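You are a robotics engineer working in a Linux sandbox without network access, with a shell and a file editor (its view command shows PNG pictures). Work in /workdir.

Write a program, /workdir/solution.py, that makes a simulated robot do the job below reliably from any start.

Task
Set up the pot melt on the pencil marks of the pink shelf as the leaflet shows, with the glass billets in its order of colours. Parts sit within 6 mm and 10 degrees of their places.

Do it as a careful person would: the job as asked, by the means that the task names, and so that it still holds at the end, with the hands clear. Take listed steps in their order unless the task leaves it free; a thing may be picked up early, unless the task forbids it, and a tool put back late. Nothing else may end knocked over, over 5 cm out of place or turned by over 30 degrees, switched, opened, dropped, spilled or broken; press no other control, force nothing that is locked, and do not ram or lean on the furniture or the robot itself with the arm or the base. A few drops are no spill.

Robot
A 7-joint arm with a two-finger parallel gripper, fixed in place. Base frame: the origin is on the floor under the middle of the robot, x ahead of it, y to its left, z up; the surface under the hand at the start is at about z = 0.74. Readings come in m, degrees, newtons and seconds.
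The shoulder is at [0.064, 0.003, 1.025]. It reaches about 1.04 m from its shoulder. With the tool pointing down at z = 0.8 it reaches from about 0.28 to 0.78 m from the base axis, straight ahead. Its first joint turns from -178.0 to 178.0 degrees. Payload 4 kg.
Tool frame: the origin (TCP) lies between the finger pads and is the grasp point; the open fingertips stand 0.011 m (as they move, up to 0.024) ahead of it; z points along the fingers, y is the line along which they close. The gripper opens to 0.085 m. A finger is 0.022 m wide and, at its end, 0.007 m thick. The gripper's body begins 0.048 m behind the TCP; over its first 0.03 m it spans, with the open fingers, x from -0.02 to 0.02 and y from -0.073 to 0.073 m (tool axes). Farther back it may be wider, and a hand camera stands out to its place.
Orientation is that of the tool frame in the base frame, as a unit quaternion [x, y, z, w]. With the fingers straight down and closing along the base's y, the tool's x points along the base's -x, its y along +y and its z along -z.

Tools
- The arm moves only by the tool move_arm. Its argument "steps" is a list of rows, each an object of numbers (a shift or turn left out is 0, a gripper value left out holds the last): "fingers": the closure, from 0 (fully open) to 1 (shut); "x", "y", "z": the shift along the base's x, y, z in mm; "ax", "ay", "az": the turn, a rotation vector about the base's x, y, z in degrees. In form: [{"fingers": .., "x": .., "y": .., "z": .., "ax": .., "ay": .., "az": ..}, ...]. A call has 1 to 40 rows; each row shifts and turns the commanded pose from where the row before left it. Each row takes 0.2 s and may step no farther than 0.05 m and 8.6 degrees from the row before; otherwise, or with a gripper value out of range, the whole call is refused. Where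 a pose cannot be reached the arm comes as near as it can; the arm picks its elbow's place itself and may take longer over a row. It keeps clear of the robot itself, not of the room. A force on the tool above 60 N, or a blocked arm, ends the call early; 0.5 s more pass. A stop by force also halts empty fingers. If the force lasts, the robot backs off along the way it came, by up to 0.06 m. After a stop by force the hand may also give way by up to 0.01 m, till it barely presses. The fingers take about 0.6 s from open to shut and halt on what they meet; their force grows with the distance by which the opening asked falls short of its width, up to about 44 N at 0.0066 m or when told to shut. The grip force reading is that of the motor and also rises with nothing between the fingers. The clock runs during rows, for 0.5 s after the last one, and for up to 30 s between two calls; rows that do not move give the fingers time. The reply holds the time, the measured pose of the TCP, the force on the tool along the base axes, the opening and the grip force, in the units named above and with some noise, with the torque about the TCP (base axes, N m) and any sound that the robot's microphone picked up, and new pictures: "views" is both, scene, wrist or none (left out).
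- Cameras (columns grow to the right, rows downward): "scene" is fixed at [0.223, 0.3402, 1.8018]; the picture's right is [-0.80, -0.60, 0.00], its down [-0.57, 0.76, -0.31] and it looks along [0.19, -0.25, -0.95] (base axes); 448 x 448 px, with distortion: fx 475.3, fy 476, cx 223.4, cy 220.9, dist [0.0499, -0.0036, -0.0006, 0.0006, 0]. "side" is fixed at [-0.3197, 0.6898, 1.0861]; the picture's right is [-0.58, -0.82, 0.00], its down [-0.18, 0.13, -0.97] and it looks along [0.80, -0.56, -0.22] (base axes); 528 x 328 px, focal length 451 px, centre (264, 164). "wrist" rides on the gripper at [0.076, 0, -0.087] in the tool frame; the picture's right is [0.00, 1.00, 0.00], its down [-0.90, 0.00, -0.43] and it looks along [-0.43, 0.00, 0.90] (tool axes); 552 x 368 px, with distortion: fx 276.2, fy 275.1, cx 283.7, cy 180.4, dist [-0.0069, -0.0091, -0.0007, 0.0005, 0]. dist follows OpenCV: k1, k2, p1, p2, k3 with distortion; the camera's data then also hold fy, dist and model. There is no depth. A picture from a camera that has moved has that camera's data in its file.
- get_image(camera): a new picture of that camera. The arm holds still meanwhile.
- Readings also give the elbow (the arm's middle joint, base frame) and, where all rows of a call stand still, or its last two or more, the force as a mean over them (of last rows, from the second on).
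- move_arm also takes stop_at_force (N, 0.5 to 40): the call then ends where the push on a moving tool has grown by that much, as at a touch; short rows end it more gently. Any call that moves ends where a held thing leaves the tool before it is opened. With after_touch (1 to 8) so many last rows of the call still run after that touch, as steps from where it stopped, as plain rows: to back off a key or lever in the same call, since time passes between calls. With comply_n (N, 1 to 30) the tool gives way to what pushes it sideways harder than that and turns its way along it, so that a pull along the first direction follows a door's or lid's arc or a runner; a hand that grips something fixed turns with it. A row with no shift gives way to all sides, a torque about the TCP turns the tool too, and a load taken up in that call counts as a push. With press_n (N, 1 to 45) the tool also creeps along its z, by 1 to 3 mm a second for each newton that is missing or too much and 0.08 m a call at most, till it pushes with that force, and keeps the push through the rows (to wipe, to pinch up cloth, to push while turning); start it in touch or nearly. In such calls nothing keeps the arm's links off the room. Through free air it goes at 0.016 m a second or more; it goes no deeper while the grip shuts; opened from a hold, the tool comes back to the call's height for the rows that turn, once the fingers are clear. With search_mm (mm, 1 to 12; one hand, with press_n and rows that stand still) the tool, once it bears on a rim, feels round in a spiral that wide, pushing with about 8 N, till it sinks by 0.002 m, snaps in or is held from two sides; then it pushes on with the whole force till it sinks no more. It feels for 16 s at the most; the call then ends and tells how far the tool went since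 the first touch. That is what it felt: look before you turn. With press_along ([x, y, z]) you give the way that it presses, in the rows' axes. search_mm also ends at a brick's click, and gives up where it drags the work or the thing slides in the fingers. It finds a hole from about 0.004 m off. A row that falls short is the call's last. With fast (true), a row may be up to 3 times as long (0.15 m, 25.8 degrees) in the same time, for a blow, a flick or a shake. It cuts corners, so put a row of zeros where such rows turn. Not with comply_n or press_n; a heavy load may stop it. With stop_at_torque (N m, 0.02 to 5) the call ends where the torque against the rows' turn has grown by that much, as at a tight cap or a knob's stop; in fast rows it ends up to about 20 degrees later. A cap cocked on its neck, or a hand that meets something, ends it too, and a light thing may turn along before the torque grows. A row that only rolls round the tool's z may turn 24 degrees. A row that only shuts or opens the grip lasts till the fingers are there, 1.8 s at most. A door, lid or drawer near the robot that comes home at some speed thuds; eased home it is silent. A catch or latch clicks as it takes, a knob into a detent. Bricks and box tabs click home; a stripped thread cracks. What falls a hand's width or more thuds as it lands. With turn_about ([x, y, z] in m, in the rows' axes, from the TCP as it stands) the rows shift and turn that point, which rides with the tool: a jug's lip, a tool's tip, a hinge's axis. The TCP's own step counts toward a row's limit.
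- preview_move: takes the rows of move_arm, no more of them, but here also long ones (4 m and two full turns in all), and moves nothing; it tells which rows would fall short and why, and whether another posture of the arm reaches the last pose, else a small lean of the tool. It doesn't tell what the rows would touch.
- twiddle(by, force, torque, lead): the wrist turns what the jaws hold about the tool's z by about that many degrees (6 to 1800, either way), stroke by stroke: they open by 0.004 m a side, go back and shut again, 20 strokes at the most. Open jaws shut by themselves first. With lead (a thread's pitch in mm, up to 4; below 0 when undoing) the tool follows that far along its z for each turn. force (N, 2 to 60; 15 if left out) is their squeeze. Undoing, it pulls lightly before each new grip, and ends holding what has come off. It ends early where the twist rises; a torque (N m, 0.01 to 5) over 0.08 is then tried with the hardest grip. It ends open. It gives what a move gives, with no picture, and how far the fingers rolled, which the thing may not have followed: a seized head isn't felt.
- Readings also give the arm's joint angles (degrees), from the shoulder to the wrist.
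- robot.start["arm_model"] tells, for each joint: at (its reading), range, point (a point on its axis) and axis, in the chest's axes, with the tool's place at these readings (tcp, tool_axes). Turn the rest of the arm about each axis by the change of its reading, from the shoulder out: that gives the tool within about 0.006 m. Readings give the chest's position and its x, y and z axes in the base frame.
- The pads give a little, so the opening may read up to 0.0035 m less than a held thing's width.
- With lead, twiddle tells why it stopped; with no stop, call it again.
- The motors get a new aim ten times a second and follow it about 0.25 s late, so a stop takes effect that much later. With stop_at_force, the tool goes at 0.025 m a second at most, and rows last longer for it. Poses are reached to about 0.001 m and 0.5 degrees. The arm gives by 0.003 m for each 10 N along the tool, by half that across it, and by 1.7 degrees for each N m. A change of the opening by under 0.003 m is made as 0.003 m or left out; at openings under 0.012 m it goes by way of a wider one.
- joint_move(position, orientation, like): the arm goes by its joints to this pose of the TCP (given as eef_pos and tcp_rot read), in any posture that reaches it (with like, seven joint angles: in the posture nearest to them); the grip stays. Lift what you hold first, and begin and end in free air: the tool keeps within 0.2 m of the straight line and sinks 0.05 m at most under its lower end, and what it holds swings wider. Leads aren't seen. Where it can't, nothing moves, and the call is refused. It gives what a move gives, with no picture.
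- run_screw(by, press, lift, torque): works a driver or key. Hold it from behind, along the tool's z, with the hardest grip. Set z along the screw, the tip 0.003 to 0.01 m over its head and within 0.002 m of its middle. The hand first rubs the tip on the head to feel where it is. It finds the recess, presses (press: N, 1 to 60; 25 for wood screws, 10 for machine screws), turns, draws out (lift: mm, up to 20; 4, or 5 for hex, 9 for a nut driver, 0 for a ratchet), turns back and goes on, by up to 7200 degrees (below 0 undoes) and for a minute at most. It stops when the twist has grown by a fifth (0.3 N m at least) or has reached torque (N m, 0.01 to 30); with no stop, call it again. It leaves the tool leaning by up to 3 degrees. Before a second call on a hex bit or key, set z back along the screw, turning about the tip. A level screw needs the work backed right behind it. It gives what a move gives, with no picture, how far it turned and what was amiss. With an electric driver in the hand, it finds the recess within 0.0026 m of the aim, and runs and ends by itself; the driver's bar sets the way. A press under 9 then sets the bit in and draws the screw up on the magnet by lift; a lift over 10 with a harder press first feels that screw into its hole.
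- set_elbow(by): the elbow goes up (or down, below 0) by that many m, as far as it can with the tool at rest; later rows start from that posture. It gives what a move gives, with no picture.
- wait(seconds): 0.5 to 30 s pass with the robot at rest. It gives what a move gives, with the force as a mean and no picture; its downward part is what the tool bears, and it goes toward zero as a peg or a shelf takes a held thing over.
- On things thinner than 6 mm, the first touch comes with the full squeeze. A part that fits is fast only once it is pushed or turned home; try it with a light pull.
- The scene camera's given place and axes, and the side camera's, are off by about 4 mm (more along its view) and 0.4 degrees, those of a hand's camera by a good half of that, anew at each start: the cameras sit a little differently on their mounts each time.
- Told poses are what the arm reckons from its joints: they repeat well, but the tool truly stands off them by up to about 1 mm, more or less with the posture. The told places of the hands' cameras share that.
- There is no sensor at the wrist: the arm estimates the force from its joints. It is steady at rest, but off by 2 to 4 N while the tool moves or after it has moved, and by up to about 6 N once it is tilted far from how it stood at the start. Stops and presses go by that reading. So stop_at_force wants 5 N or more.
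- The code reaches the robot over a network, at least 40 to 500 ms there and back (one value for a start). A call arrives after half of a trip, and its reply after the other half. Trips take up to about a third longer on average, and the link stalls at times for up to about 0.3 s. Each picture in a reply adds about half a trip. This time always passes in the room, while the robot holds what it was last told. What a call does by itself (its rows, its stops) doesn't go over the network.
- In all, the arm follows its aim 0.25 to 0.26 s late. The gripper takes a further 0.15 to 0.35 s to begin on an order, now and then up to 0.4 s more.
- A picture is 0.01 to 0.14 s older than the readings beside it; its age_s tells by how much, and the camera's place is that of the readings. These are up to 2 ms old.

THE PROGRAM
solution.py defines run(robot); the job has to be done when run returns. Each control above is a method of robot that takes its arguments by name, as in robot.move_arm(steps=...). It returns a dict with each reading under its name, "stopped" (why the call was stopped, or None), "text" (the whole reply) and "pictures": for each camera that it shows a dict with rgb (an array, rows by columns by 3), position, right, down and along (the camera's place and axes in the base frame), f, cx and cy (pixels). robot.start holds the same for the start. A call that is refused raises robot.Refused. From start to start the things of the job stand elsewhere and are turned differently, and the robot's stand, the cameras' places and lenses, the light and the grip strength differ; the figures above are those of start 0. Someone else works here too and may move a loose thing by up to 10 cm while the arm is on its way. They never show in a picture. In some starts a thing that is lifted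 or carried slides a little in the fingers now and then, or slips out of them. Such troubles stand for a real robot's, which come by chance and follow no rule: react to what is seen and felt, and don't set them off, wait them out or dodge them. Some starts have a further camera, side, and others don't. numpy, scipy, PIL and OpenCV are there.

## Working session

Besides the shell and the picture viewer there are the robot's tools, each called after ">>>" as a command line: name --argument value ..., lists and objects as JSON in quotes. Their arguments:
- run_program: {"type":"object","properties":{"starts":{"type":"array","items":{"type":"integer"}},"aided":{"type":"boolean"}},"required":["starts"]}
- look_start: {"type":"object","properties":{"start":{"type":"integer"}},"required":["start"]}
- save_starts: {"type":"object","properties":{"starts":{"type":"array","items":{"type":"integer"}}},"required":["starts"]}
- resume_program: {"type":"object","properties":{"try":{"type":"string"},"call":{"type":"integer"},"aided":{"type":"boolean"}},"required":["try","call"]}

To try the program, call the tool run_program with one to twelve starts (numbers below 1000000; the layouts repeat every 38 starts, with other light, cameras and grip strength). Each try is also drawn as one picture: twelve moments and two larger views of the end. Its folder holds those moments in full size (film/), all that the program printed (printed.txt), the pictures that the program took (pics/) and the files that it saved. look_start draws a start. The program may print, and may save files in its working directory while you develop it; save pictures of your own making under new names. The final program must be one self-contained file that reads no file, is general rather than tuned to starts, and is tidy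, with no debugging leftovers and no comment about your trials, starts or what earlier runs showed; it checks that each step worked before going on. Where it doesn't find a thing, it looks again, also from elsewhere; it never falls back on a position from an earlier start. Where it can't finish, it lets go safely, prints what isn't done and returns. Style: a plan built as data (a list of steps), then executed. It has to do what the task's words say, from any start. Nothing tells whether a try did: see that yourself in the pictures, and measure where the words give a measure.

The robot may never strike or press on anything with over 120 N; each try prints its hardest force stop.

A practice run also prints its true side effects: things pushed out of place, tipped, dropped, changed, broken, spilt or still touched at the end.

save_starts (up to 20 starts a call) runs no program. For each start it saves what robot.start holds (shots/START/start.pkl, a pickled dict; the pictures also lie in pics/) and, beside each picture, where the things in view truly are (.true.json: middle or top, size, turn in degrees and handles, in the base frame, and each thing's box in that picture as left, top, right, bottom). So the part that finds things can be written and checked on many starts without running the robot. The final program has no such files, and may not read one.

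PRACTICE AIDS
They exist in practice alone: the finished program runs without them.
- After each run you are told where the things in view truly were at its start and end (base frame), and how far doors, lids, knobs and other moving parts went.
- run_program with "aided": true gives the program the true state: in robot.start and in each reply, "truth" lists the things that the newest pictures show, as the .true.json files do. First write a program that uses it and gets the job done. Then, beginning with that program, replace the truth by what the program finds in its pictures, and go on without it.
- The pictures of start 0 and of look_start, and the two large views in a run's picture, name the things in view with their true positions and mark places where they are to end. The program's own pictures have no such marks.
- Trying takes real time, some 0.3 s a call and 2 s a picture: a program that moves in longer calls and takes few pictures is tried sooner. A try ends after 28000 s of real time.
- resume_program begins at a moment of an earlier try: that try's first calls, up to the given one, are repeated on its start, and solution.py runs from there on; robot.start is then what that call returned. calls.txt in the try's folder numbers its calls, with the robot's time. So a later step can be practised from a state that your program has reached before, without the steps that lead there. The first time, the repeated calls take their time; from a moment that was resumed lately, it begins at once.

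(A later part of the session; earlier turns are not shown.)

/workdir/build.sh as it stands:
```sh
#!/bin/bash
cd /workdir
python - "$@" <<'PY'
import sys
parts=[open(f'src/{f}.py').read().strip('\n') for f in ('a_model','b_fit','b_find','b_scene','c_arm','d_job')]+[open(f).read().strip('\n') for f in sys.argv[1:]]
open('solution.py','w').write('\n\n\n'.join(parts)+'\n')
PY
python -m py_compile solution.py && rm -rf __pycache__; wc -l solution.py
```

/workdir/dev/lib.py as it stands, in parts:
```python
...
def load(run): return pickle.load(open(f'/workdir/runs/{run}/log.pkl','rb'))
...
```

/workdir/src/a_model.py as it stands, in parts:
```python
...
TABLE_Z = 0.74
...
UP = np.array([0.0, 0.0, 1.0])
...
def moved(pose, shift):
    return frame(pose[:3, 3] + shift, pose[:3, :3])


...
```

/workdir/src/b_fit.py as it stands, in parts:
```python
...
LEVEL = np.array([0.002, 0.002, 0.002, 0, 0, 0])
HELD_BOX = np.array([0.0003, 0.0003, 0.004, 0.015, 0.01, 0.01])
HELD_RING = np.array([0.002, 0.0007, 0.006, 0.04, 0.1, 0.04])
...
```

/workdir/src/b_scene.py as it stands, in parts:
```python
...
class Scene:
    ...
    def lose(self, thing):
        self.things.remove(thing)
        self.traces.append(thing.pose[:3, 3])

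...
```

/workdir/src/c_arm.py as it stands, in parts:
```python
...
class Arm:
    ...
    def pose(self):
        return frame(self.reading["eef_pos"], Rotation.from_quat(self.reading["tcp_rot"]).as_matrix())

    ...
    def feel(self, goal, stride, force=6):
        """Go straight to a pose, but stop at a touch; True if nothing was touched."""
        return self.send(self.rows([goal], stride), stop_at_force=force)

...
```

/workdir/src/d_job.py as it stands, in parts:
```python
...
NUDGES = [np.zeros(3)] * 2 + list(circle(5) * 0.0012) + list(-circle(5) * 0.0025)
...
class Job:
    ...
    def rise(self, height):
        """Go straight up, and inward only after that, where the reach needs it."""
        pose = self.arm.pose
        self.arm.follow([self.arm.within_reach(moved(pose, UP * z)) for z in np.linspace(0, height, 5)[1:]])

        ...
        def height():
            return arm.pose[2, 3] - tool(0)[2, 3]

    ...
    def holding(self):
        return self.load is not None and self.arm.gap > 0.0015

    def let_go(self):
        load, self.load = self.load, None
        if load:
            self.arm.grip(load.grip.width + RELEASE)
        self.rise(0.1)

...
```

```bash
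cd /workdir && cat src/c_arm.py dev/tail.py
```

```text
# ---------------------------------------------------------------- the arm

TOOL_DOWN = np.diag([1.0, -1.0, -1.0])
RELEASE = 0.008           # how much the fingers open to let go


class Arm:
    """Moves the tool to poses, and knows which of them the elbow-up posture reaches."""

    def __init__(self, robot):
        self.robot, self.reading = robot, robot.start
        model = robot.start["arm_model"]
        points = np.array(model["point"])
        self.shoulder = np.r_[points[0, :2], points[1, 2]] + robot.start["chest position"]
        self.upper = np.linalg.norm(points[3] - points[1])
        self.fore = np.linalg.norm(points[5] - points[3])
        self.hand = np.linalg.norm(model["tcp"] - points[5])

    @property
    def pose(self):
        return frame(self.reading["eef_pos"], Rotation.from_quat(self.reading["tcp_rot"]).as_matrix())

    @property
    def gap(self):
        return self.reading["finger_gap"]

    def joints(self, pose):
        """Joint angles (2, 4, 5, 6 and 7) for a tool pose, or None out of reach."""
        offset = pose[:3, 3] - self.hand * pose[:3, 2] - self.shoulder
        length, a, b = np.linalg.norm(offset), self.upper, self.fore
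        if not a - b < length < a + b:
            return None
        outward = unit(offset * (1, 1, 0))
        lift = np.arccos(offset[2] / length) - np.arccos((a * a + length ** 2 - b * b) / (2 * a * length))
        elbow = np.arccos((length ** 2 - a * a - b * b) / (2 * a * b))
        forearm = outward * np.sin(lift + elbow) + UP * np.cos(lift + elbow)
        below = outward * np.cos(lift + elbow) - UP * np.sin(lift + elbow)
        x, y, z = pose[:3, :3].T
        return np.array([lift, elbow, np.arctan2(z @ np.cross(UP, outward), z @ below),
                         np.arccos(np.clip(z @ forearm, -1, 1)), np.arctan2(forearm @ y, forearm @ x)])

    def strain(self, pose):
        """0 for an easy pose, 1 at the end of what the joints should be asked for."""
        joints = self.joints(pose)
        if joints is None:
            return np.inf
        _, elbow, swivel, bend, roll = joints / DEG
        return max(0.0, (35 - elbow) / 21, (elbow - 130) / 11, (abs(swivel) - 60) / 30,
                   (25 - bend) / 13, (bend - 98) / 14, (abs(roll) - 100) / 55)

    def within_reach(self, pose):
        """The pose, shifted toward or away from the shoulder if the elbow needs that."""
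        offset = pose[:3, 3] - self.hand * pose[:3, 2] - self.shoulder
        spans = [np.sqrt(max(self.upper ** 2 + self.fore ** 2 - offset[2] ** 2
                             + 2 * self.upper * self.fore * np.cos(elbow * DEG), 0)) for elbow in (139, 17)]
        radius = np.hypot(*offset[:2])
        return moved(pose, unit(offset * (1, 1, 0)) * (np.clip(radius, *spans) - radius))

    def polar(self, pose):
        """A pose as bearing, radius, height, lean (outward, sideways) and roll."""
        offset = pose[:3, 3] - self.shoulder
        bearing = np.arctan2(offset[1], offset[0])
        axes = turn(-UP * bearing) @ pose[:3, :3]
        lean = unit(axes[:2, 2]) * np.arccos(np.clip(-axes[2, 2], -1, 1))
        x = turn((-lean[1], lean[0], 0)) @ axes[:, 0]
        return np.array([bearing, np.hypot(*offset[:2]), pose[2, 3], *lean, np.arctan2(x[1], x[0])])

    def from_polar(self, bearing, radius, height, outward=0.0, sideways=0.0, roll=0.0):
        about = turn(UP * bearing)
        return frame(self.shoulder * (1, 1, 0) + about @ (radius, 0, height),
                     about @ turn((sideways, -outward, 0)) @ turn(UP * roll) @ TOOL_DOWN)

    def route(self, goal, height, radius):
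        """Poses that rise to a height, swing round inside a radius and come down at the goal."""
        ends = [self.polar(self.pose), self.polar(goal)]
        raised = [np.r_[e[:2], max(e[2], height), e[3:]] for e in ends]
        inside = [np.r_[e[0], min(e[1], radius), e[2:]] for e in raised]
        corners = [ends[0], raised[0], inside[0], inside[1], raised[1], ends[1]]
        poses = []
        for a, b in zip(corners, corners[1:]):
            change = np.abs(b - a) / (0.04 / max(a[1], b[1]), 0.04, 0.04, 0.13, 0.13, 0.13)
            count = int(np.ceil(np.linalg.norm(change) - 1e-6))
            poses += [self.within_reach(self.from_polar(*(a + (b - a) * (k + 1) / count))) for k in range(count)]
        return poses[:-1] + [goal]

    def rows(self, poses, stride):
        rows, last = [], self.pose
        for pose in poses:
            shift, angles = pose[:3, 3] - last[:3, 3], turn_vector(pose @ np.linalg.inv(last)) / DEG
            count = int(np.ceil(max(np.linalg.norm(shift) / stride, np.linalg.norm(angles) / 8.4, 1e-6)))
            values = np.r_[shift * 1000, angles] / count
            rows += [dict(zip(("x", "y", "z", "ax", "ay", "az"), map(float, values)))] * count
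            last = pose
        return rows

    def call(self, control, **arguments):
        try:
            self.reading = control(**arguments)
        except self.robot.Refused as refusal:
            raise Setback(f"the robot refused a move: {refusal}") from refusal

    def send(self, rows, **options):
        """Run the rows; False if they were stopped."""
        for first in range(0, len(rows), 40):
            self.call(self.robot.move_arm, steps=rows[first:first + 40], **options)
            if self.reading["stopped"]:
                return False
        return True

    def follow(self, poses, gap=None):
        rows = self.rows(poses, 0.049)
        if gap is not None:
            rows[0] = dict(rows[0], fingers=1 - gap / FULL_GAP)
        if not self.send(rows + [{}]):
            raise Setback("the move was stopped: " + self.reading["stopped"])
        off, angle = apart(self.pose, poses[-1])
        if off > 0.008 or angle > 3 * DEG:
            raise Setback("the arm fell short of its goal")

    def settle(self, goal):
        """Go straight to a pose nearby, and take out what is left over."""
        for _ in range(3):
            off, angle = apart(self.pose, goal)
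            if off < 0.0005 and angle < 0.35 * DEG:
                break
            self.follow([goal])

    def feel(self, goal, stride, force=6):
        """Go straight to a pose, but stop at a touch; True if nothing was touched."""
        return self.send(self.rows([goal], stride), stop_at_force=force)

    def grip(self, gap):
        self.send([{"fingers": float(np.clip(1 - gap / FULL_GAP, 0, 1))}])

    def unwind(self, pose):
        """Take the elbow-up posture, high above the table."""
        lift, elbow, _, bend, _ = self.joints(pose) / DEG
        like = [self.polar(pose)[0] / DEG, lift, 0, elbow, 0, bend, 0]
        self.call(self.robot.joint_move, position=pose[:3, 3].tolist(), like=[float(q) for q in like],
                  orientation=Rotation.from_matrix(pose[:3, :3]).as_quat().tolist())

    def picture(self):
        return self.robot.get_image(camera="wrist")["pictures"]["wrist"]


# ---------------------------------------------------------------- choosing grips

@dataclass
class Grip:
    tool: np.ndarray          # the tool's pose at the part
    width: float              # of the part between the pads
    skew: float               # the angle between the pads and the part's faces
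    cost: float
    gap: float = 0.0          # the opening on the way down


def grip_sites(thing):
    """Places to pinch: (point, closing direction, width, cost)."""
    shape, pose = thing.shape, thing.pose
    if shape.wall:
        for direction in circle(24) @ pose[:3, :3].T:
            point = pose[:3, 3] + direction * (shape.half[0] - shape.wall / 2)
            yield point, direction, shape.wall, 0.0
        return
    length = int(np.argmax(shape.size))
    spare = shape.half[length] - 0.012
    offsets = [0.0] if abs(pose[2, length]) > 0.7 else spare * np.array([0, 0.25, -0.25, 0.5, -0.5, 0.8, -0.8])
    for axis in range(3):
        if axis != length and abs(pose[2, axis]) < 0.72:
            for offset in offsets:
                yield pose[:3, 3] + pose[:3, length] * offset, pose[:3, axis], shape.size[axis], abs(offset) * 60


def grips(thing):
    """Ways to take a thing, leaning about the closing line (pitch) or a little across it (roll)."""
    shape = thing.shape
    height = half_height(shape, thing.pose)
    pitches, rolls = ((0,), (0,)) if shape.wall else (range(-50, 55, 5), (0, 5, -5, 10, -10))
    for point, across, width, cost in grip_sites(thing):
        down = unit(across * across[2] - UP)
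        rise = np.min(shape.half / np.maximum(np.abs(down @ thing.pose[:3, :3]), 1e-6))
        depth = min(shape.grip_depth, 2 * min(rise, height) - 0.002)
        middle = point - down * (rise - depth / 2)
        for sign, pitch, roll in itertools.product((1, -1), pitches, rolls):
            z = turn(across * pitch * DEG) @ down
            square = np.stack([np.cross(sign * across, z), sign * across, z], 1)
            position = middle + z * (depth / 2 - tip_reach(width))
            corner = depth / 2 * np.cos(pitch * DEG) + PAD_HALF_WIDTH * abs(np.sin(pitch * DEG))
            position -= down * max(corner - depth / 2, 0)
            lean = turn(np.cross(across, down) * roll * DEG)
            lift = UP * (width / 2 + 0.012) * abs(np.sin(roll * DEG)) * (depth > 2 * height - 0.005)
            tool = frame(middle + lean @ (position - middle) + lift, lean @ square)
            yield Grip(tool, width, abs(roll) * DEG, cost + abs(pitch) / 12 + abs(roll) / 2)




def room(points, things, limit=0.015):
    """The least distance from the points to the things and the table, up to the limit."""
    return min(clearance(points, things, limit), points[:, 2].min() - TABLE_Z + 0.004)


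def hand_room(tool, gap, things):
    """The room that the hand has at a pose and on its way down to it."""
    points = apply(tool, hand_points(round(gap, 3)))
    return room(np.vstack([points, points[::3] + UP * 0.03]), things, 0.012)


def choose_grip(arm, thing, goal, others):
    """The easiest way to take a thing and set it down at a goal: the grip and which of
    the shape's symmetries the thing ends in. None if there is no way."""
    best, best_cost = None, np.inf
    for grip in sorted(grips(thing), key=lambda g: g.cost):
        if grip.cost >= best_cost:
            break
        strain = max(arm.strain(grip.tool), arm.strain(moved(grip.tool, UP * (thing.shape.grip_depth + 0.008))))
        relation, endings = np.linalg.inv(thing.pose) @ grip.tool, []
        for symmetry in symmetries(thing.shape) if strain <= 1 else ():
            tool = goal @ symmetry @ relation
            lean = np.arccos(np.clip(-tool[2, 2], -1, 1)) / DEG
            end_strain = max(arm.strain(tool), arm.strain(moved(tool, UP * 0.06))) if lean < 73 else np.inf
            if end_strain <= 1:
                endings.append((grip.cost + 2 * (strain + end_strain) + max(lean - 45, 0) / 8, tool, symmetry))
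        if not any(cost < best_cost for cost, _, _ in endings):
            continue
        spare, grip.gap = max((min(hand_room(grip.tool, grip.width + margin, others), margin / 2), grip.width + margin)
                              for margin in (0.018, 0.012, 0.008, 0.005))
        for cost, tool, symmetry in endings if spare >= 0.002 else ():
            cost += max(0, 0.007 - spare) * 600
            end_spare = hand_room(tool, grip.width + RELEASE, others) if cost < best_cost else 0
            cost += max(0, 0.005 - end_spare) * 800
            if end_spare >= 0.001 and cost < best_cost:
                best, best_cost = (grip, symmetry), cost
    return best


# ================= dev harness (not part of the final program)
import pickle, sys, time, traceback
NAMES={'marked melt shelf':SHELF,'steel melt ring':RING,'fibre liner':LINER,'square shelf prop':PROP,'bridge bar':BAR,'four-well crucible':CRUCIBLE,'pot melt leaflet':LEAFLET,**{c+' glass billet':s for c,s in BILLETS.items()}}
_LOG=[]; _J=[None]; _T=[[]]
def _r(x,k=1000): return (np.asarray(x)*k).round(1).tolist()
def _p(*a): print(f"[{_J[0].arm.reading['time_s']:.0f}]",*a)
def _true(thing):
    c=[t for t in _T[0] if NAMES.get(t['name']) is thing.shape]
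    if not c: return ''
    t=min(c,key=lambda t:np.linalg.norm(t['centre']-thing.pose[:3,3]))
    return f"err {_r(thing.pose[:3,3]-t['centre'])} tilt {t['tilt']}"
def _picture(self):
    r=self.robot.get_image(camera='wrist'); _T[0]=r.get('truth') or []; j=_J[0]
    _LOG.append(dict(tag=sys._getframe(2).f_code.co_name,camera='wrist',pic=r['pictures']['wrist'],truth=_T[0],tool=self.pose,gap=self.gap,t=self.reading['time_s'],mount=j.mount,table=j.scene.table,
        things=[(t.shape.name,t.pose.copy()) for t in j.scene.things],held=j.load and (j.scene.things.index(j.load.thing) if j.load.thing in j.scene.things else None),hold=j.load and j.load.hold))
    return r['pictures']['wrist']
Arm.picture=_picture
def _wrap(cls,name,before=None,after=None):
    f=getattr(cls,name)
    def g(self,*a,**k):
        st=before(self,*a,**k) if before else None
        r=f(self,*a,**k)
        if after: after(self,st,r,*a,**k)
        return r
    setattr(cls,name,g)
_wrap(Scene,'lose',lambda s,t:_p('  LOST',t.shape.name,_r(t.pose[:3,3]),'pic',len(_LOG)-1,sys._getframe(2).f_code.co_name,_true(t)))
_wrap(Scene,'discover',lambda s,*a:len(s.things),lambda s,n,r,*a:len(s.things)>n and _p('  found',[(t.shape.name,_true(t) or _r(t.pose[:3,3])) for t in s.things[n:]][:14 if n>5 else 0] or len(s.things)-n,'missing',[x.name for x in s.missing()][:4],'pic',len(_LOG)-1))
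_wrap(Job,'pick',lambda j,t,g:_p('pick',t.shape.name,'cost',round(g.cost,1),'gap',round(g.gap,3),'lean',np.round(j.arm.polar(g.tool)[3:]/DEG).tolist(),'pic',len(_LOG)),lambda j,s,r,t,g:_p('   gripped',j.arm.gap,_true(Thing(t.shape,j.load.origin))))
_fh=fit_held
def fit_held(v,shape,hold,*a):
    h=_fh(v,shape,hold,*a); _p('   inhand',_r((h-hold)[:3,3]),_r(turn_vector(h@np.linalg.inv(hold)),1/DEG),_true(Thing(shape,v.tool@h)),'pic',len(_LOG)-1); return h
_wrap(Job,'set_down',None,lambda j,s,r,g,so=None:_p('   down',_r((j.arm.pose@j.load.hold-g())[:3,3]),j.arm.reading['contact_force'],j.arm.reading['stopped'] and 'stop'))
def _res(j,s,r,t,goal,so=None):
    if r:
        d,a=misfit(t.shape,t.pose,goal()); _p('   result',_r((t.pose-goal())[:3,3]),round(a/DEG,1),_true(t))
    else: _p('   no grip for',t.shape.name)
_wrap(Job,'transfer',None,_res)
_wrap(Job,'find_shelf',None,lambda j,s,r:_p('mount',_r(j.mount[:3,3]),_r(turn_vector(j.mount),1/DEG),_true(j.shelf)))
_wrap(Job,'read_leaflet',None,lambda j,s,r:_p(r))
_wrap(Job,'inspect',lambda j:_p('inspect pic',len(_LOG)))
def run(robot):
    job=_J[0]=Job(robot); t0=time.process_time()
    try: print('RESULT undone',job.execute())
    except Exception: traceback.print_exc(file=sys.stdout)
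    finally:
        pickle.dump(_LOG,open('log.pkl','wb')); print('cpu',round(time.process_time()-t0),'pics',len(_LOG),'\n'+' '*1500)
```

```bash
cd /workdir && cat src/d_job.py
```

```text
# ---------------------------------------------------------------- the job

HIGH_Z = 1.12             # for the TCP: clear of the leaflet
CARRY_Z = 0.805           # for the lowest point of the hand and its load: clear of loose parts
TOLERANCE = (0.004, 7 * DEG)
SPARE_ROUNDS = 30
NUDGES = [np.zeros(3)] * 2 + list(circle(5) * 0.0012) + list(-circle(5) * 0.0025)


@dataclass
class Load:
    thing: Thing
    grip: Grip
    hold: np.ndarray          # the thing's pose in the tool frame
    origin: np.ndarray        # where it was taken from


class Job:
    def __init__(self, robot):
        self.arm, self.scene = Arm(robot), Scene()
        self.mount = np.eye(4)
        self.shelf = self.load = None
        self.right = None     # the direction in which the leaflet's left-to-right runs on the shelf
        self.spots = []       # where the parts stood at first
        self.plan = []

    # ---- moving

    def travel(self, goal, gap=None):
        """Go to a pose by the lowest route that keeps the hand and its load clear of everything."""
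        arm, load = self.arm, self.load
        points = np.vstack([hand_points(round(opening, 3)) for opening in {arm.gap, gap or arm.gap}])
        if load:
            points = np.vstack([points, apply(load.hold, surface(load.thing.shape))])
        things = self.scene.others(load and load.thing)
        ends = [apply(pose, points) for pose in (arm.pose, goal)]
        start_room, goal_room = (room(end, things) for end in ends)
        floor = CARRY_Z + max(pose[2, 3] - end[:, 2].min() for pose, end in zip((arm.pose, goal), ends))
        heights = floor + np.array([0, 0.03, 0.06, 0.09, 0.13, 0.2, 0.3]) if self.scene.all(LEAFLET) else [HIGH_Z]
        for height, radius in itertools.product(heights, (1, 0.55, 0.42)) if goal_room > 0.002 else ():
            poses = arm.route(goal, height, radius)
            if all(room(apply(pose, points), things) > min(start_room, goal_room) - 0.001 for pose in poses):
                return arm.follow(poses, gap)
        raise Setback("there is no clear way for the hand")

    def rise(self, height):
        """Go straight up, and inward only after that, where the reach needs it."""
        pose = self.arm.pose
        self.arm.follow([self.arm.within_reach(moved(pose, UP * z)) for z in np.linspace(0, height, 5)[1:]])

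    def above(self, point, height, roll=0):
        bearing, radius = self.arm.polar(frame(point))[:2]
        return self.arm.within_reach(self.arm.from_polar(bearing, radius, height, roll=roll * DEG))

    # ---- looking

    def view(self):
        return View(self.arm.picture(), self.arm.pose, self.arm.gap, self.mount)

    def views_from(self, poses):
        """Pictures from those of the poses that the hand can get to."""
        views = []
        for pose in poses:
            if room(apply(pose, hand_points(FULL_GAP)), self.scene.things) >= 0.015:
                self.travel(pose)
                views.append(self.view())
        return views

    def update(self, views, watched=None):
        """Follow the loose things in the views, and search them for what is missing."""
        scene, resting = self.scene, [step.part for step in self.plan] + [self.load and self.load.thing]
        for thing in list(scene.things):
            if thing.shape not in PARTS:
                scene.confirm(views, thing)
            elif thing is watched:
                scene.track(views, thing, share=0.2)
            elif thing not in resting:
                scene.track(views, thing)
        scene.discover(views)

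    def survey_poses(self, far, near):
        """Poses high over the table, at so many degrees to either side of the shelf."""
        middle = self.arm.polar(self.shelf.pose)[0]
        return ([self.arm.from_polar(middle + a * DEG, 0.6, HIGH_Z, 20 * DEG) for a in far]
                + [self.arm.from_polar(middle + a * DEG, 0.42, HIGH_Z) for a in near])

    def find_shelf(self):
        """Find the shelf, and use it to correct the camera's mount; returns the views taken."""
        arm, scene, views = self.arm, self.scene, []
        start = arm.polar(arm.pose)[0]
        for swing in (0, 35, -35, -70, 70, 105, -105, -17, 17, 52, -52):
            if not scene.all(SHELF):
                views += self.views_from([arm.from_polar(start + swing * DEG, 0.55, HIGH_Z, 15 * DEG)])
                scene.table = table_tint(views)
                scene.discover(views[-1:], [[SHELF]])
        if not scene.all(SHELF):
            raise Setback("the shelf is not in sight")
        self.shelf = scene.all(SHELF)[0]
        views = self.views_from(self.survey_poses((40, 0, -40), (-28, 28)))
        scene.table = table_tint(views)
        views += self.views_from([self.above(self.shelf.pose[:3, 3], 0.93, roll) for roll in (-100, 0, 100)])
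        self.mount, support = calibrate(views, self.shelf)
        if support < 0.6:
            scene.lose(self.shelf)
            raise Setback("the shelf's marks are not where they should be")
        return views

    def find_missing(self):
        """Look where missing things were last seen, then over the whole table."""
        scene = self.scene
        rounds = [[self.above(point, height, roll) for height, roll in ((0.97, -50), (1.03, 50))]
                  for point in scene.traces[::-1] if scene.all(LEAFLET)]
        rounds += [self.survey_poses(*swings) for swings in (
            ((20, -20), (0,)), ((-60,), (-50,)), ((60,), (50,)), ((90,), (80,)), ((-90,), (-80,)))]
        for poses in rounds:
            if scene.missing():
                self.update(self.views_from(poses))
        scene.traces.clear()

    def read_leaflet(self):
        """The billets' colours from left to right, read from close by."""
        for leaflet in self.scene.all(LEAFLET):
            bearing, radius, height = self.arm.polar(frame(apply(leaflet.pose, np.array(PLAN_VIEW))))[:3]
            for roll, back in ((135, 0.13), (-135, 0.15), (90, 0.18)):
                tool = self.arm.from_polar(bearing, radius, height, 25 * DEG, 0, roll * DEG)
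                for view in self.views_from([self.arm.within_reach(moved(tool, -back * tool[:3, 2]))]):
                    pose, support = fit([view], leaflet, self.scene.others(leaflet), reach=8)
                    colours = support > 0.6 and read_colours(view, Thing(LEAFLET, pose))
                    if colours:
                        leaflet.pose, self.right = pose, pose[:3, 0]
                        return colours
            self.scene.lose(leaflet)
        raise Setback("the leaflet could not be read")

    def inspect(self):
        """Look the set-up over from two sides, and follow the parts that are no longer as they were set."""
        scene = self.scene
        views = self.views_from([self.above(self.shelf.pose[:3, 3], 1.0, roll) for roll in (-70, 70)])
        for thing in [step.part for step in self.plan if step.part in scene.things]:
            if fit(views, thing, scene.others(thing), STILL, 2)[1] < 0.55:
                scene.track(views, thing, share=0.2)
        self.update(views)
        step = self.pending()
        if step and step.shape in scene.missing():   # it may have slipped into its place
            thing = Thing(step.shape, self.goal(step))
            thing.pose, support = fit(views, thing, scene.things, reach=8)
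            if support > 0.6:
                scene.things.append(thing)

    # ---- the plan

    def goal(self, step):
        """The pose in which a step's part belongs."""
        shelf = self.shelf.pose
        if shelf[:3, 0] @ self.right < 0:
            shelf = shelf @ frame(axes=turn(UP * np.pi))
        self.right = shelf[:3, 0]
        pose = shelf @ frame(step.place + UP * (SHELF.half[2] + step.shape.half[2]))
        if step.socket:
            pose_of_socket = self.goal(step.socket)
            actual = min((step.socket.part.pose @ s for s in symmetries(step.socket.shape)),
                         key=lambda p: apart(p, pose_of_socket)[1])
            pose = actual @ np.linalg.inv(pose_of_socket) @ pose
        return pose

    def pending(self):
        """Match the steps with the things that are in their places; returns the first that has none."""
        for step in self.plan:
            things = self.scene.all(step.shape) if not step.socket or step.socket.part else []
            step.part = next((thing for thing in things if np.all(
                np.less(misfit(step.shape, thing.pose, self.goal(step)), TOLERANCE))), None)
        return next((step for step in self.plan if not step.part), None)

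    def in_the_way(self, shape, pose, level):
        """The parts with their middles over a level that would keep a shape from being lifted off a pose."""
        column = np.vstack([apply(pose, surface(shape)) + UP * z for z in np.arange(0, 0.1, 0.012)])
        return [thing for thing in self.scene.things if thing.shape in PARTS and thing.pose[2, 3] > level
                and clearance(column, [thing]) < 0.0045]

    def burden(self, thing):
        return self.in_the_way(thing.shape, thing.pose, thing.pose[2, 3] + 0.003)

    def perform(self, step):
        """Set a part in the step's place, or clear away one thing that prevents it."""
        goal, placed = self.goal(step), [other.part for other in self.plan]
        spare = sorted((t for t in self.scene.all(step.shape) if t not in placed), key=lambda t: apart(t.pose, goal)[0])
        if not spare:
            raise Setback(f"no {step.shape.name} is in sight")
        socket = step.socket and step.socket.part
        blockers = [t for t in self.in_the_way(step.shape, goal, goal[2, 3] - step.shape.half[2])
                    if t not in (spare[0], socket)]
        if blockers:
            return self.put_aside(blockers)
        if not any(self.transfer(t, partial(self.goal, step), socket) for t in spare if not self.burden(t)):
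            points = apply(spare[0].pose, surface(step.shape))
            near = [t for t in self.scene.things if t.shape in PARTS and clearance(points, [t]) < 0.04]
            self.put_aside(sorted(near, key=lambda t: (t in placed, t is not spare[0], -t.pose[2, 3])))

    def free_places(self, thing):
        """Poses for a thing on free spots of the table: upright, and else as it lies but turned."""
        shape, others = thing.shape, self.scene.others(thing)
        spots = sorted(self.spots, key=lambda spot: apart(spot, self.shelf.pose)[0])
        for lying in (False, True) if abs(thing.pose[2, 2]) < 0.5 else (False,):
            poses = [frame((*spot[:2, 3], TABLE_Z), turn(UP * a * DEG) @ (thing.pose if lying else spot)[:3, :3])
                     for spot in spots for a in ((90, 45) if lying else (0,))]
            poses = [moved(pose, UP * half_height(shape, pose)) for pose in poses]
            yield from [pose for pose in poses if clearance(apply(pose, surface(shape)), others) > 0.013][:6]

    def put_aside(self, things):
        """Move the first of the things that can be moved, or what lies on it, to a free spot of the table."""
        for thing in things:
            while self.burden(thing):
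                thing = self.burden(thing)[0]
            if any(self.transfer(thing, pose.copy) for pose in self.free_places(thing)):
                return
        raise Setback(f"the {things[0].shape.name} cannot be taken")

    # ---- handling a part

    def transfer(self, thing, goal, socket=None):
        """Take a thing to the pose that goal() gives; False if no grip will do for that."""
        choice = choose_grip(self.arm, thing, goal(), self.scene.others(thing))
        if choice:
            grip, symmetry = choice
            self.pick(thing, grip)
            self.set_down(lambda: goal() @ symmetry, socket)
            self.let_go()
            self.update([self.view()], watched=thing)
            if thing not in self.scene.things:
                raise Setback(f"the {thing.shape.name} did not stay where it was set down")
        return bool(choice)

    def pick(self, thing, grip):
        arm, shape, relation = self.arm, thing.shape, np.linalg.inv(thing.pose) @ grip.tool
        over = UP * (shape.grip_depth + 0.008)
        back = arm.within_reach(moved(grip.tool, -0.12 * grip.tool[:3, 2]))
        if hand_room(back, grip.gap, self.scene.things) < 0.012:
            back = arm.within_reach(moved(grip.tool, UP * 0.12))
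        for close in (False, True):
            self.travel(moved(thing.pose @ relation, over) if close else back, grip.gap)
            self.update([self.view()], watched=thing)
            tool = thing.pose @ relation
            if thing not in self.scene.things or hand_room(tool, grip.gap, self.scene.others(thing)) < 0.001:
                raise Setback(f"the {shape.name} or a thing next to it is not where it was")
        arm.settle(moved(tool, over))
        if not arm.feel(tool, 0.005):
            raise Setback(f"the fingers met something on their way to the {shape.name}")
        arm.grip(0)
        if not grip.width - min(grip.width / 2, 0.004) < arm.gap < grip.width + 0.003:
            arm.grip(grip.gap)
            self.scene.lose(thing)
            raise Setback(f"the fingers did not close on the {shape.name}")
        hold = np.linalg.inv(arm.pose) @ thing.pose
        self.load = Load(thing, grip, moved(hold, (0, np.linalg.inv(relation)[1, 3] - hold[1, 3], 0)), thing.pose)
        self.rise(0.065)

    def set_down(self, goal, socket=None):
        """Lower the load till it rests at the pose that goal() gives; where it catches, try again."""
        arm, load, scene = self.arm, self.load, self.scene
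        entry = 0.0 if not socket else WELL_DEPTH if socket.shape.wells else socket.shape.size[2]

        def tool(height):
            return moved(goal() @ np.linalg.inv(load.hold), UP * height)

        def height():
            return arm.pose[2, 3] - tool(0)[2, 3]

        self.travel(tool(entry + 0.035))
        for nudge in NUDGES if socket else NUDGES[:3]:
            view = self.view()
            load.hold = fit_held(view, load.thing.shape, load.hold, load.grip.skew, scene.others(load.thing))
            load.thing.pose = arm.pose @ load.hold
            self.update([view], watched=socket)
            if self.shelf not in scene.things or socket not in scene.things + [None]:
                raise Setback(f"the place for the {load.thing.shape.name} has shifted")
            aim = nudge + self.parallax(view, socket)
            if apart(arm.pose, tool(0))[1] > 6 * DEG:
                self.travel(tool(entry + 0.035))
            arm.settle(moved(tool(max(height(), entry + 0.006)), aim))
            if height() < entry + 0.012 or arm.feel(moved(tool(entry + 0.006), aim), 0.005):
                arm.settle(moved(tool(entry + 0.006), aim))
                for _ in range(2):
                    if height() > 0.002 and self.holding():
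                        arm.feel(moved(tool(-0.012), aim), 0.002)
            if not self.holding():
                raise Setback(f"the {load.thing.shape.name} slipped out")
            if height() < 0.012:
                load.thing.pose = moved(arm.pose @ load.hold, -UP * height())
                return
            self.rise(0.012)
        raise Setback(f"the {load.thing.shape.name} would not go into its place")

    def parallax(self, view, socket):
        """How far a ring lies off its fitted place when its distance is judged by its size, as the load's is."""
        if socket and socket.shape.wall:
            pose, _ = fit([view], socket, self.scene.others(socket), LEVEL, 2)
            return (pose - socket.pose)[:3, 3] * (1, 1, 0)
        return np.zeros(3)

    def holding(self):
        return self.load is not None and self.arm.gap > 0.0015

    def let_go(self):
        load, self.load = self.load, None
        if load:
            self.arm.grip(load.grip.width + RELEASE)
        self.rise(0.1)

    def recover(self):
        """After a setback: put back what is held, and take the hand up and away."""
        load = self.load
        if self.holding():
            try:
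                self.rise(0.03)
                self.set_down(load.origin.copy)
            except Setback:
                if self.holding():
                    self.arm.feel(moved(self.arm.pose, UP * (TABLE_Z - self.arm.pose[2, 3])), 0.003)
                load.thing.pose = self.arm.pose @ load.hold
        if load and not self.holding():
            load.thing.pose = self.arm.pose @ load.hold
            self.scene.lose(load.thing)
        self.let_go()

    # ---- the whole

    def straighten(self):
        """Go up and take the elbow-up posture."""
        arm = self.arm
        bearing, _, _, _, _, roll = arm.polar(arm.pose)
        self.travel(arm.from_polar(bearing, 0.42, HIGH_Z, roll=roll))
        arm.unwind(arm.from_polar(bearing, 0.42, HIGH_Z))

    def prepare(self):
        """Make sure that the shelf, the parts and the plan are known."""
        if self.shelf not in self.scene.things:
            self.update(self.find_shelf())
            if self.plan:
                self.inspect()
        self.find_missing()
        if not self.plan:
            self.plan = build_plan(self.read_leaflet())
            self.spots = [thing.pose for thing in self.scene.things if thing.shape in PARTS]

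    def execute(self):
        """Work through the plan; returns the labels of the steps that are not done."""
        troubled, last_trouble, repeats = True, None, 0
        for _ in range(sum(shape.count for shape in PARTS) + SPARE_ROUNDS):
            try:
                if troubled:
                    self.straighten()
                    if any(step.part for step in self.plan):
                        self.inspect()
                troubled = False
                self.prepare()
                if not self.pending():
                    self.inspect()
                    if not self.pending():
                        break
                    continue
                self.perform(self.pending())
                last_trouble = None
            except Setback as trouble:
                print("Setback:", trouble)
                repeats = repeats + 1 if str(trouble) == last_trouble else 1
                troubled, last_trouble = True, str(trouble)
                with contextlib.suppress(Setback):
                    self.recover()
                if repeats == 4:
                    break
        self.pending()
        return [step.label for step in self.plan if not step.part] if self.plan else ["all steps"]


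def run(robot):
    undone = Job(robot).execute()
    print("Not done: " + "; ".join(undone) if undone else "The pot melt is set up.")
```

```bash
cd /workdir && python - <<'PY'
import re
p='src/b_fit.py'; s=open(p).read()
s=s.replace("HELD_BOX = np.array([0.0003, 0.0003, 0.004, 0.015, 0.01, 0.01])","HELD_BOX = np.array([0.0003, 0.0003, 0.001, 0.015, 0.01, 0.01])")
open(p,'w').write(s)
p='src/d_job.py'; s=open(p).read()
s=s.replace("for nudge in NUDGES if socket else NUDGES[:3]:","for nudge in NUDGES if socket else NUDGES[:2]:")
s=s.replace("""                return
            self.rise(0.012)
""","""                return
            if nudge.any() and height() > entry + 0.006:   # it does not sit in the fingers as it seems to
                break
            self.rise(0.012)
""")
s=s.replace("""                if self.holding():
                    self.arm.feel(moved(self.arm.pose, UP * (TABLE_Z - self.arm.pose[2, 3])), 0.003)
                load.thing.pose = self.arm.pose @ load.hold
        if load and not self.holding():
            load.thing.pose = self.arm.pose @ load.hold
            self.scene.lose(load.thing)
        self.let_go()
""","""                if self.holding():
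                    self.arm.feel(moved(self.arm.pose, UP * (TABLE_Z - self.arm.pose[2, 3])), 0.003)
        if load:
            load.thing.pose = self.arm.pose @ load.hold
            self.scene.lose(load.thing)
        self.let_go()
""")
open(p,'w').write(s)
p='src/c_arm.py'; s=open(p).read()
s=s.replace("\n\n\n\n\ndef room","\n\n\ndef room")
open(p,'w').write(s)
PY
rm src/d_aided.py; ./build.sh dev/tail.py; cat dev/lib.py
```

```text
1487 solution.py
import sys,pickle,glob,time; sys.path.insert(0,'/workdir/dev')
import numpy as np
np.set_printoptions(precision=2,suppress=True,linewidth=170)
import os
for f in ('a_model','b_fit','b_find','b_scene','c_arm'):
    if os.path.exists(f'/workdir/src/{f}.py'): exec(compile(open(f'/workdir/src/{f}.py').read(),f,'exec'))
from mont import mont
NAMES={'marked melt shelf':SHELF,'steel melt ring':RING,'fibre liner':LINER,'square shelf prop':PROP,'bridge bar':BAR,'four-well crucible':CRUCIBLE,'pot melt leaflet':LEAFLET,**{c+' glass billet':s for c,s in BILLETS.items()}}
def true_things(truth):
    out=[]
    for t in truth:
        if t['name'] not in NAMES: continue
        s=NAMES[t['name']]; R=turn(UP*t['yaw']*DEG)
        c=np.array(t['centre'])
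        if s is LEAFLET:
            R=R@turn((np.pi/2-LEAFLET_LEAN,0,0)); c=c+R[:,2]*0.0145; c[2]=TABLE_Z+half_height(s,frame(axes=R))
        if s is RING and abs(c[2]-0.752)<0.0011: c[2]=0.7525
        if s is RING and abs(c[2]-0.766)<0.0011: c[2]=0.7665
        th=Thing(s,frame(c,R)); th.tilt=t['tilt']; out.append(th)
    return out
def load(run): return pickle.load(open(f'/workdir/runs/{run}/log.pkl','rb'))
RUNS=['007_start0']+sorted(os.path.basename(d) for d in glob.glob('/workdir/runs/008_*'))
def mount_of(L):
    views=[View(e['pic'],e['tool'],e['gap'],np.eye(4)) for e in L if e['tag'] in ('cal','survey2')]
    sh=[t for t in true_things([e for e in L if e['tag']=='cal'][0]['truth']) if t.shape is SHELF][0]
    m,sup=calibrate(views,sh); return m,sh,sup
def draw(view,things,held=None,scale=2,gamma=0.8,hand=True):
    im=(255*(np.clip(view.image[...,::-1],0,255)/255.)**gamma).astype(np.uint8)
    im=cv2.resize(im,None,fx=scale,fy=scale,interpolation=cv2.INTER_CUBIC)
    if hand:
        for c in cv2.findContours(view.hand,cv2.RETR_LIST,cv2.CHAIN_APPROX_NONE)[0]:
            cv2.polylines(im,[(c*scale).astype(np.int32)],True,(255,0,255),1)
    for t in things:
        m=match(view,t,[o for o in things if o is not t],2,t is held)
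        for p,o,w in zip(view.project(m.points),m.offset,m.weight):
            cv2.circle(im,tuple(np.rint((p+0.5)*scale-0.5).astype(int)),1,(0,0,255) if w==0 else (0,255,0) if abs(o)<1 else (0,255,255),-1)
    return im
exec(compile(open('/workdir/src/d_job.py').read(),'d_job','exec'))
BYNAME={s.name:s for s in PARTS+[SHELF,LEAFLET]}
def state(e):
    T=[Thing(BYNAME[n],p) for n,p in e['things']]
    v=View(e['pic'],e['tool'],e['gap'],e['mount'])
    h=None
    if e['held'] is not None: h=T[e['held']]; h.pose=e['tool']@e['hold']
    return v,T,h
class _R: pass
def fake_job(e):
    r=_R(); r.start=pickle.load(open('/workdir/shots/0/start.pkl','rb')); j=Job(r)
    v,T,h=state(e); j.scene.things=T; j.scene.table=e['table']; j.mount=e['mount']
    j.shelf=j.scene.all(SHELF)[0]; j.right=j.scene.all(LEAFLET)[0].pose[:3,0]; j.plan=build_plan(['teal','white','red','yellow']); j.pending()
    j.spots=[t.pose for t in T if t.shape in PARTS]
    return j,v,h
```

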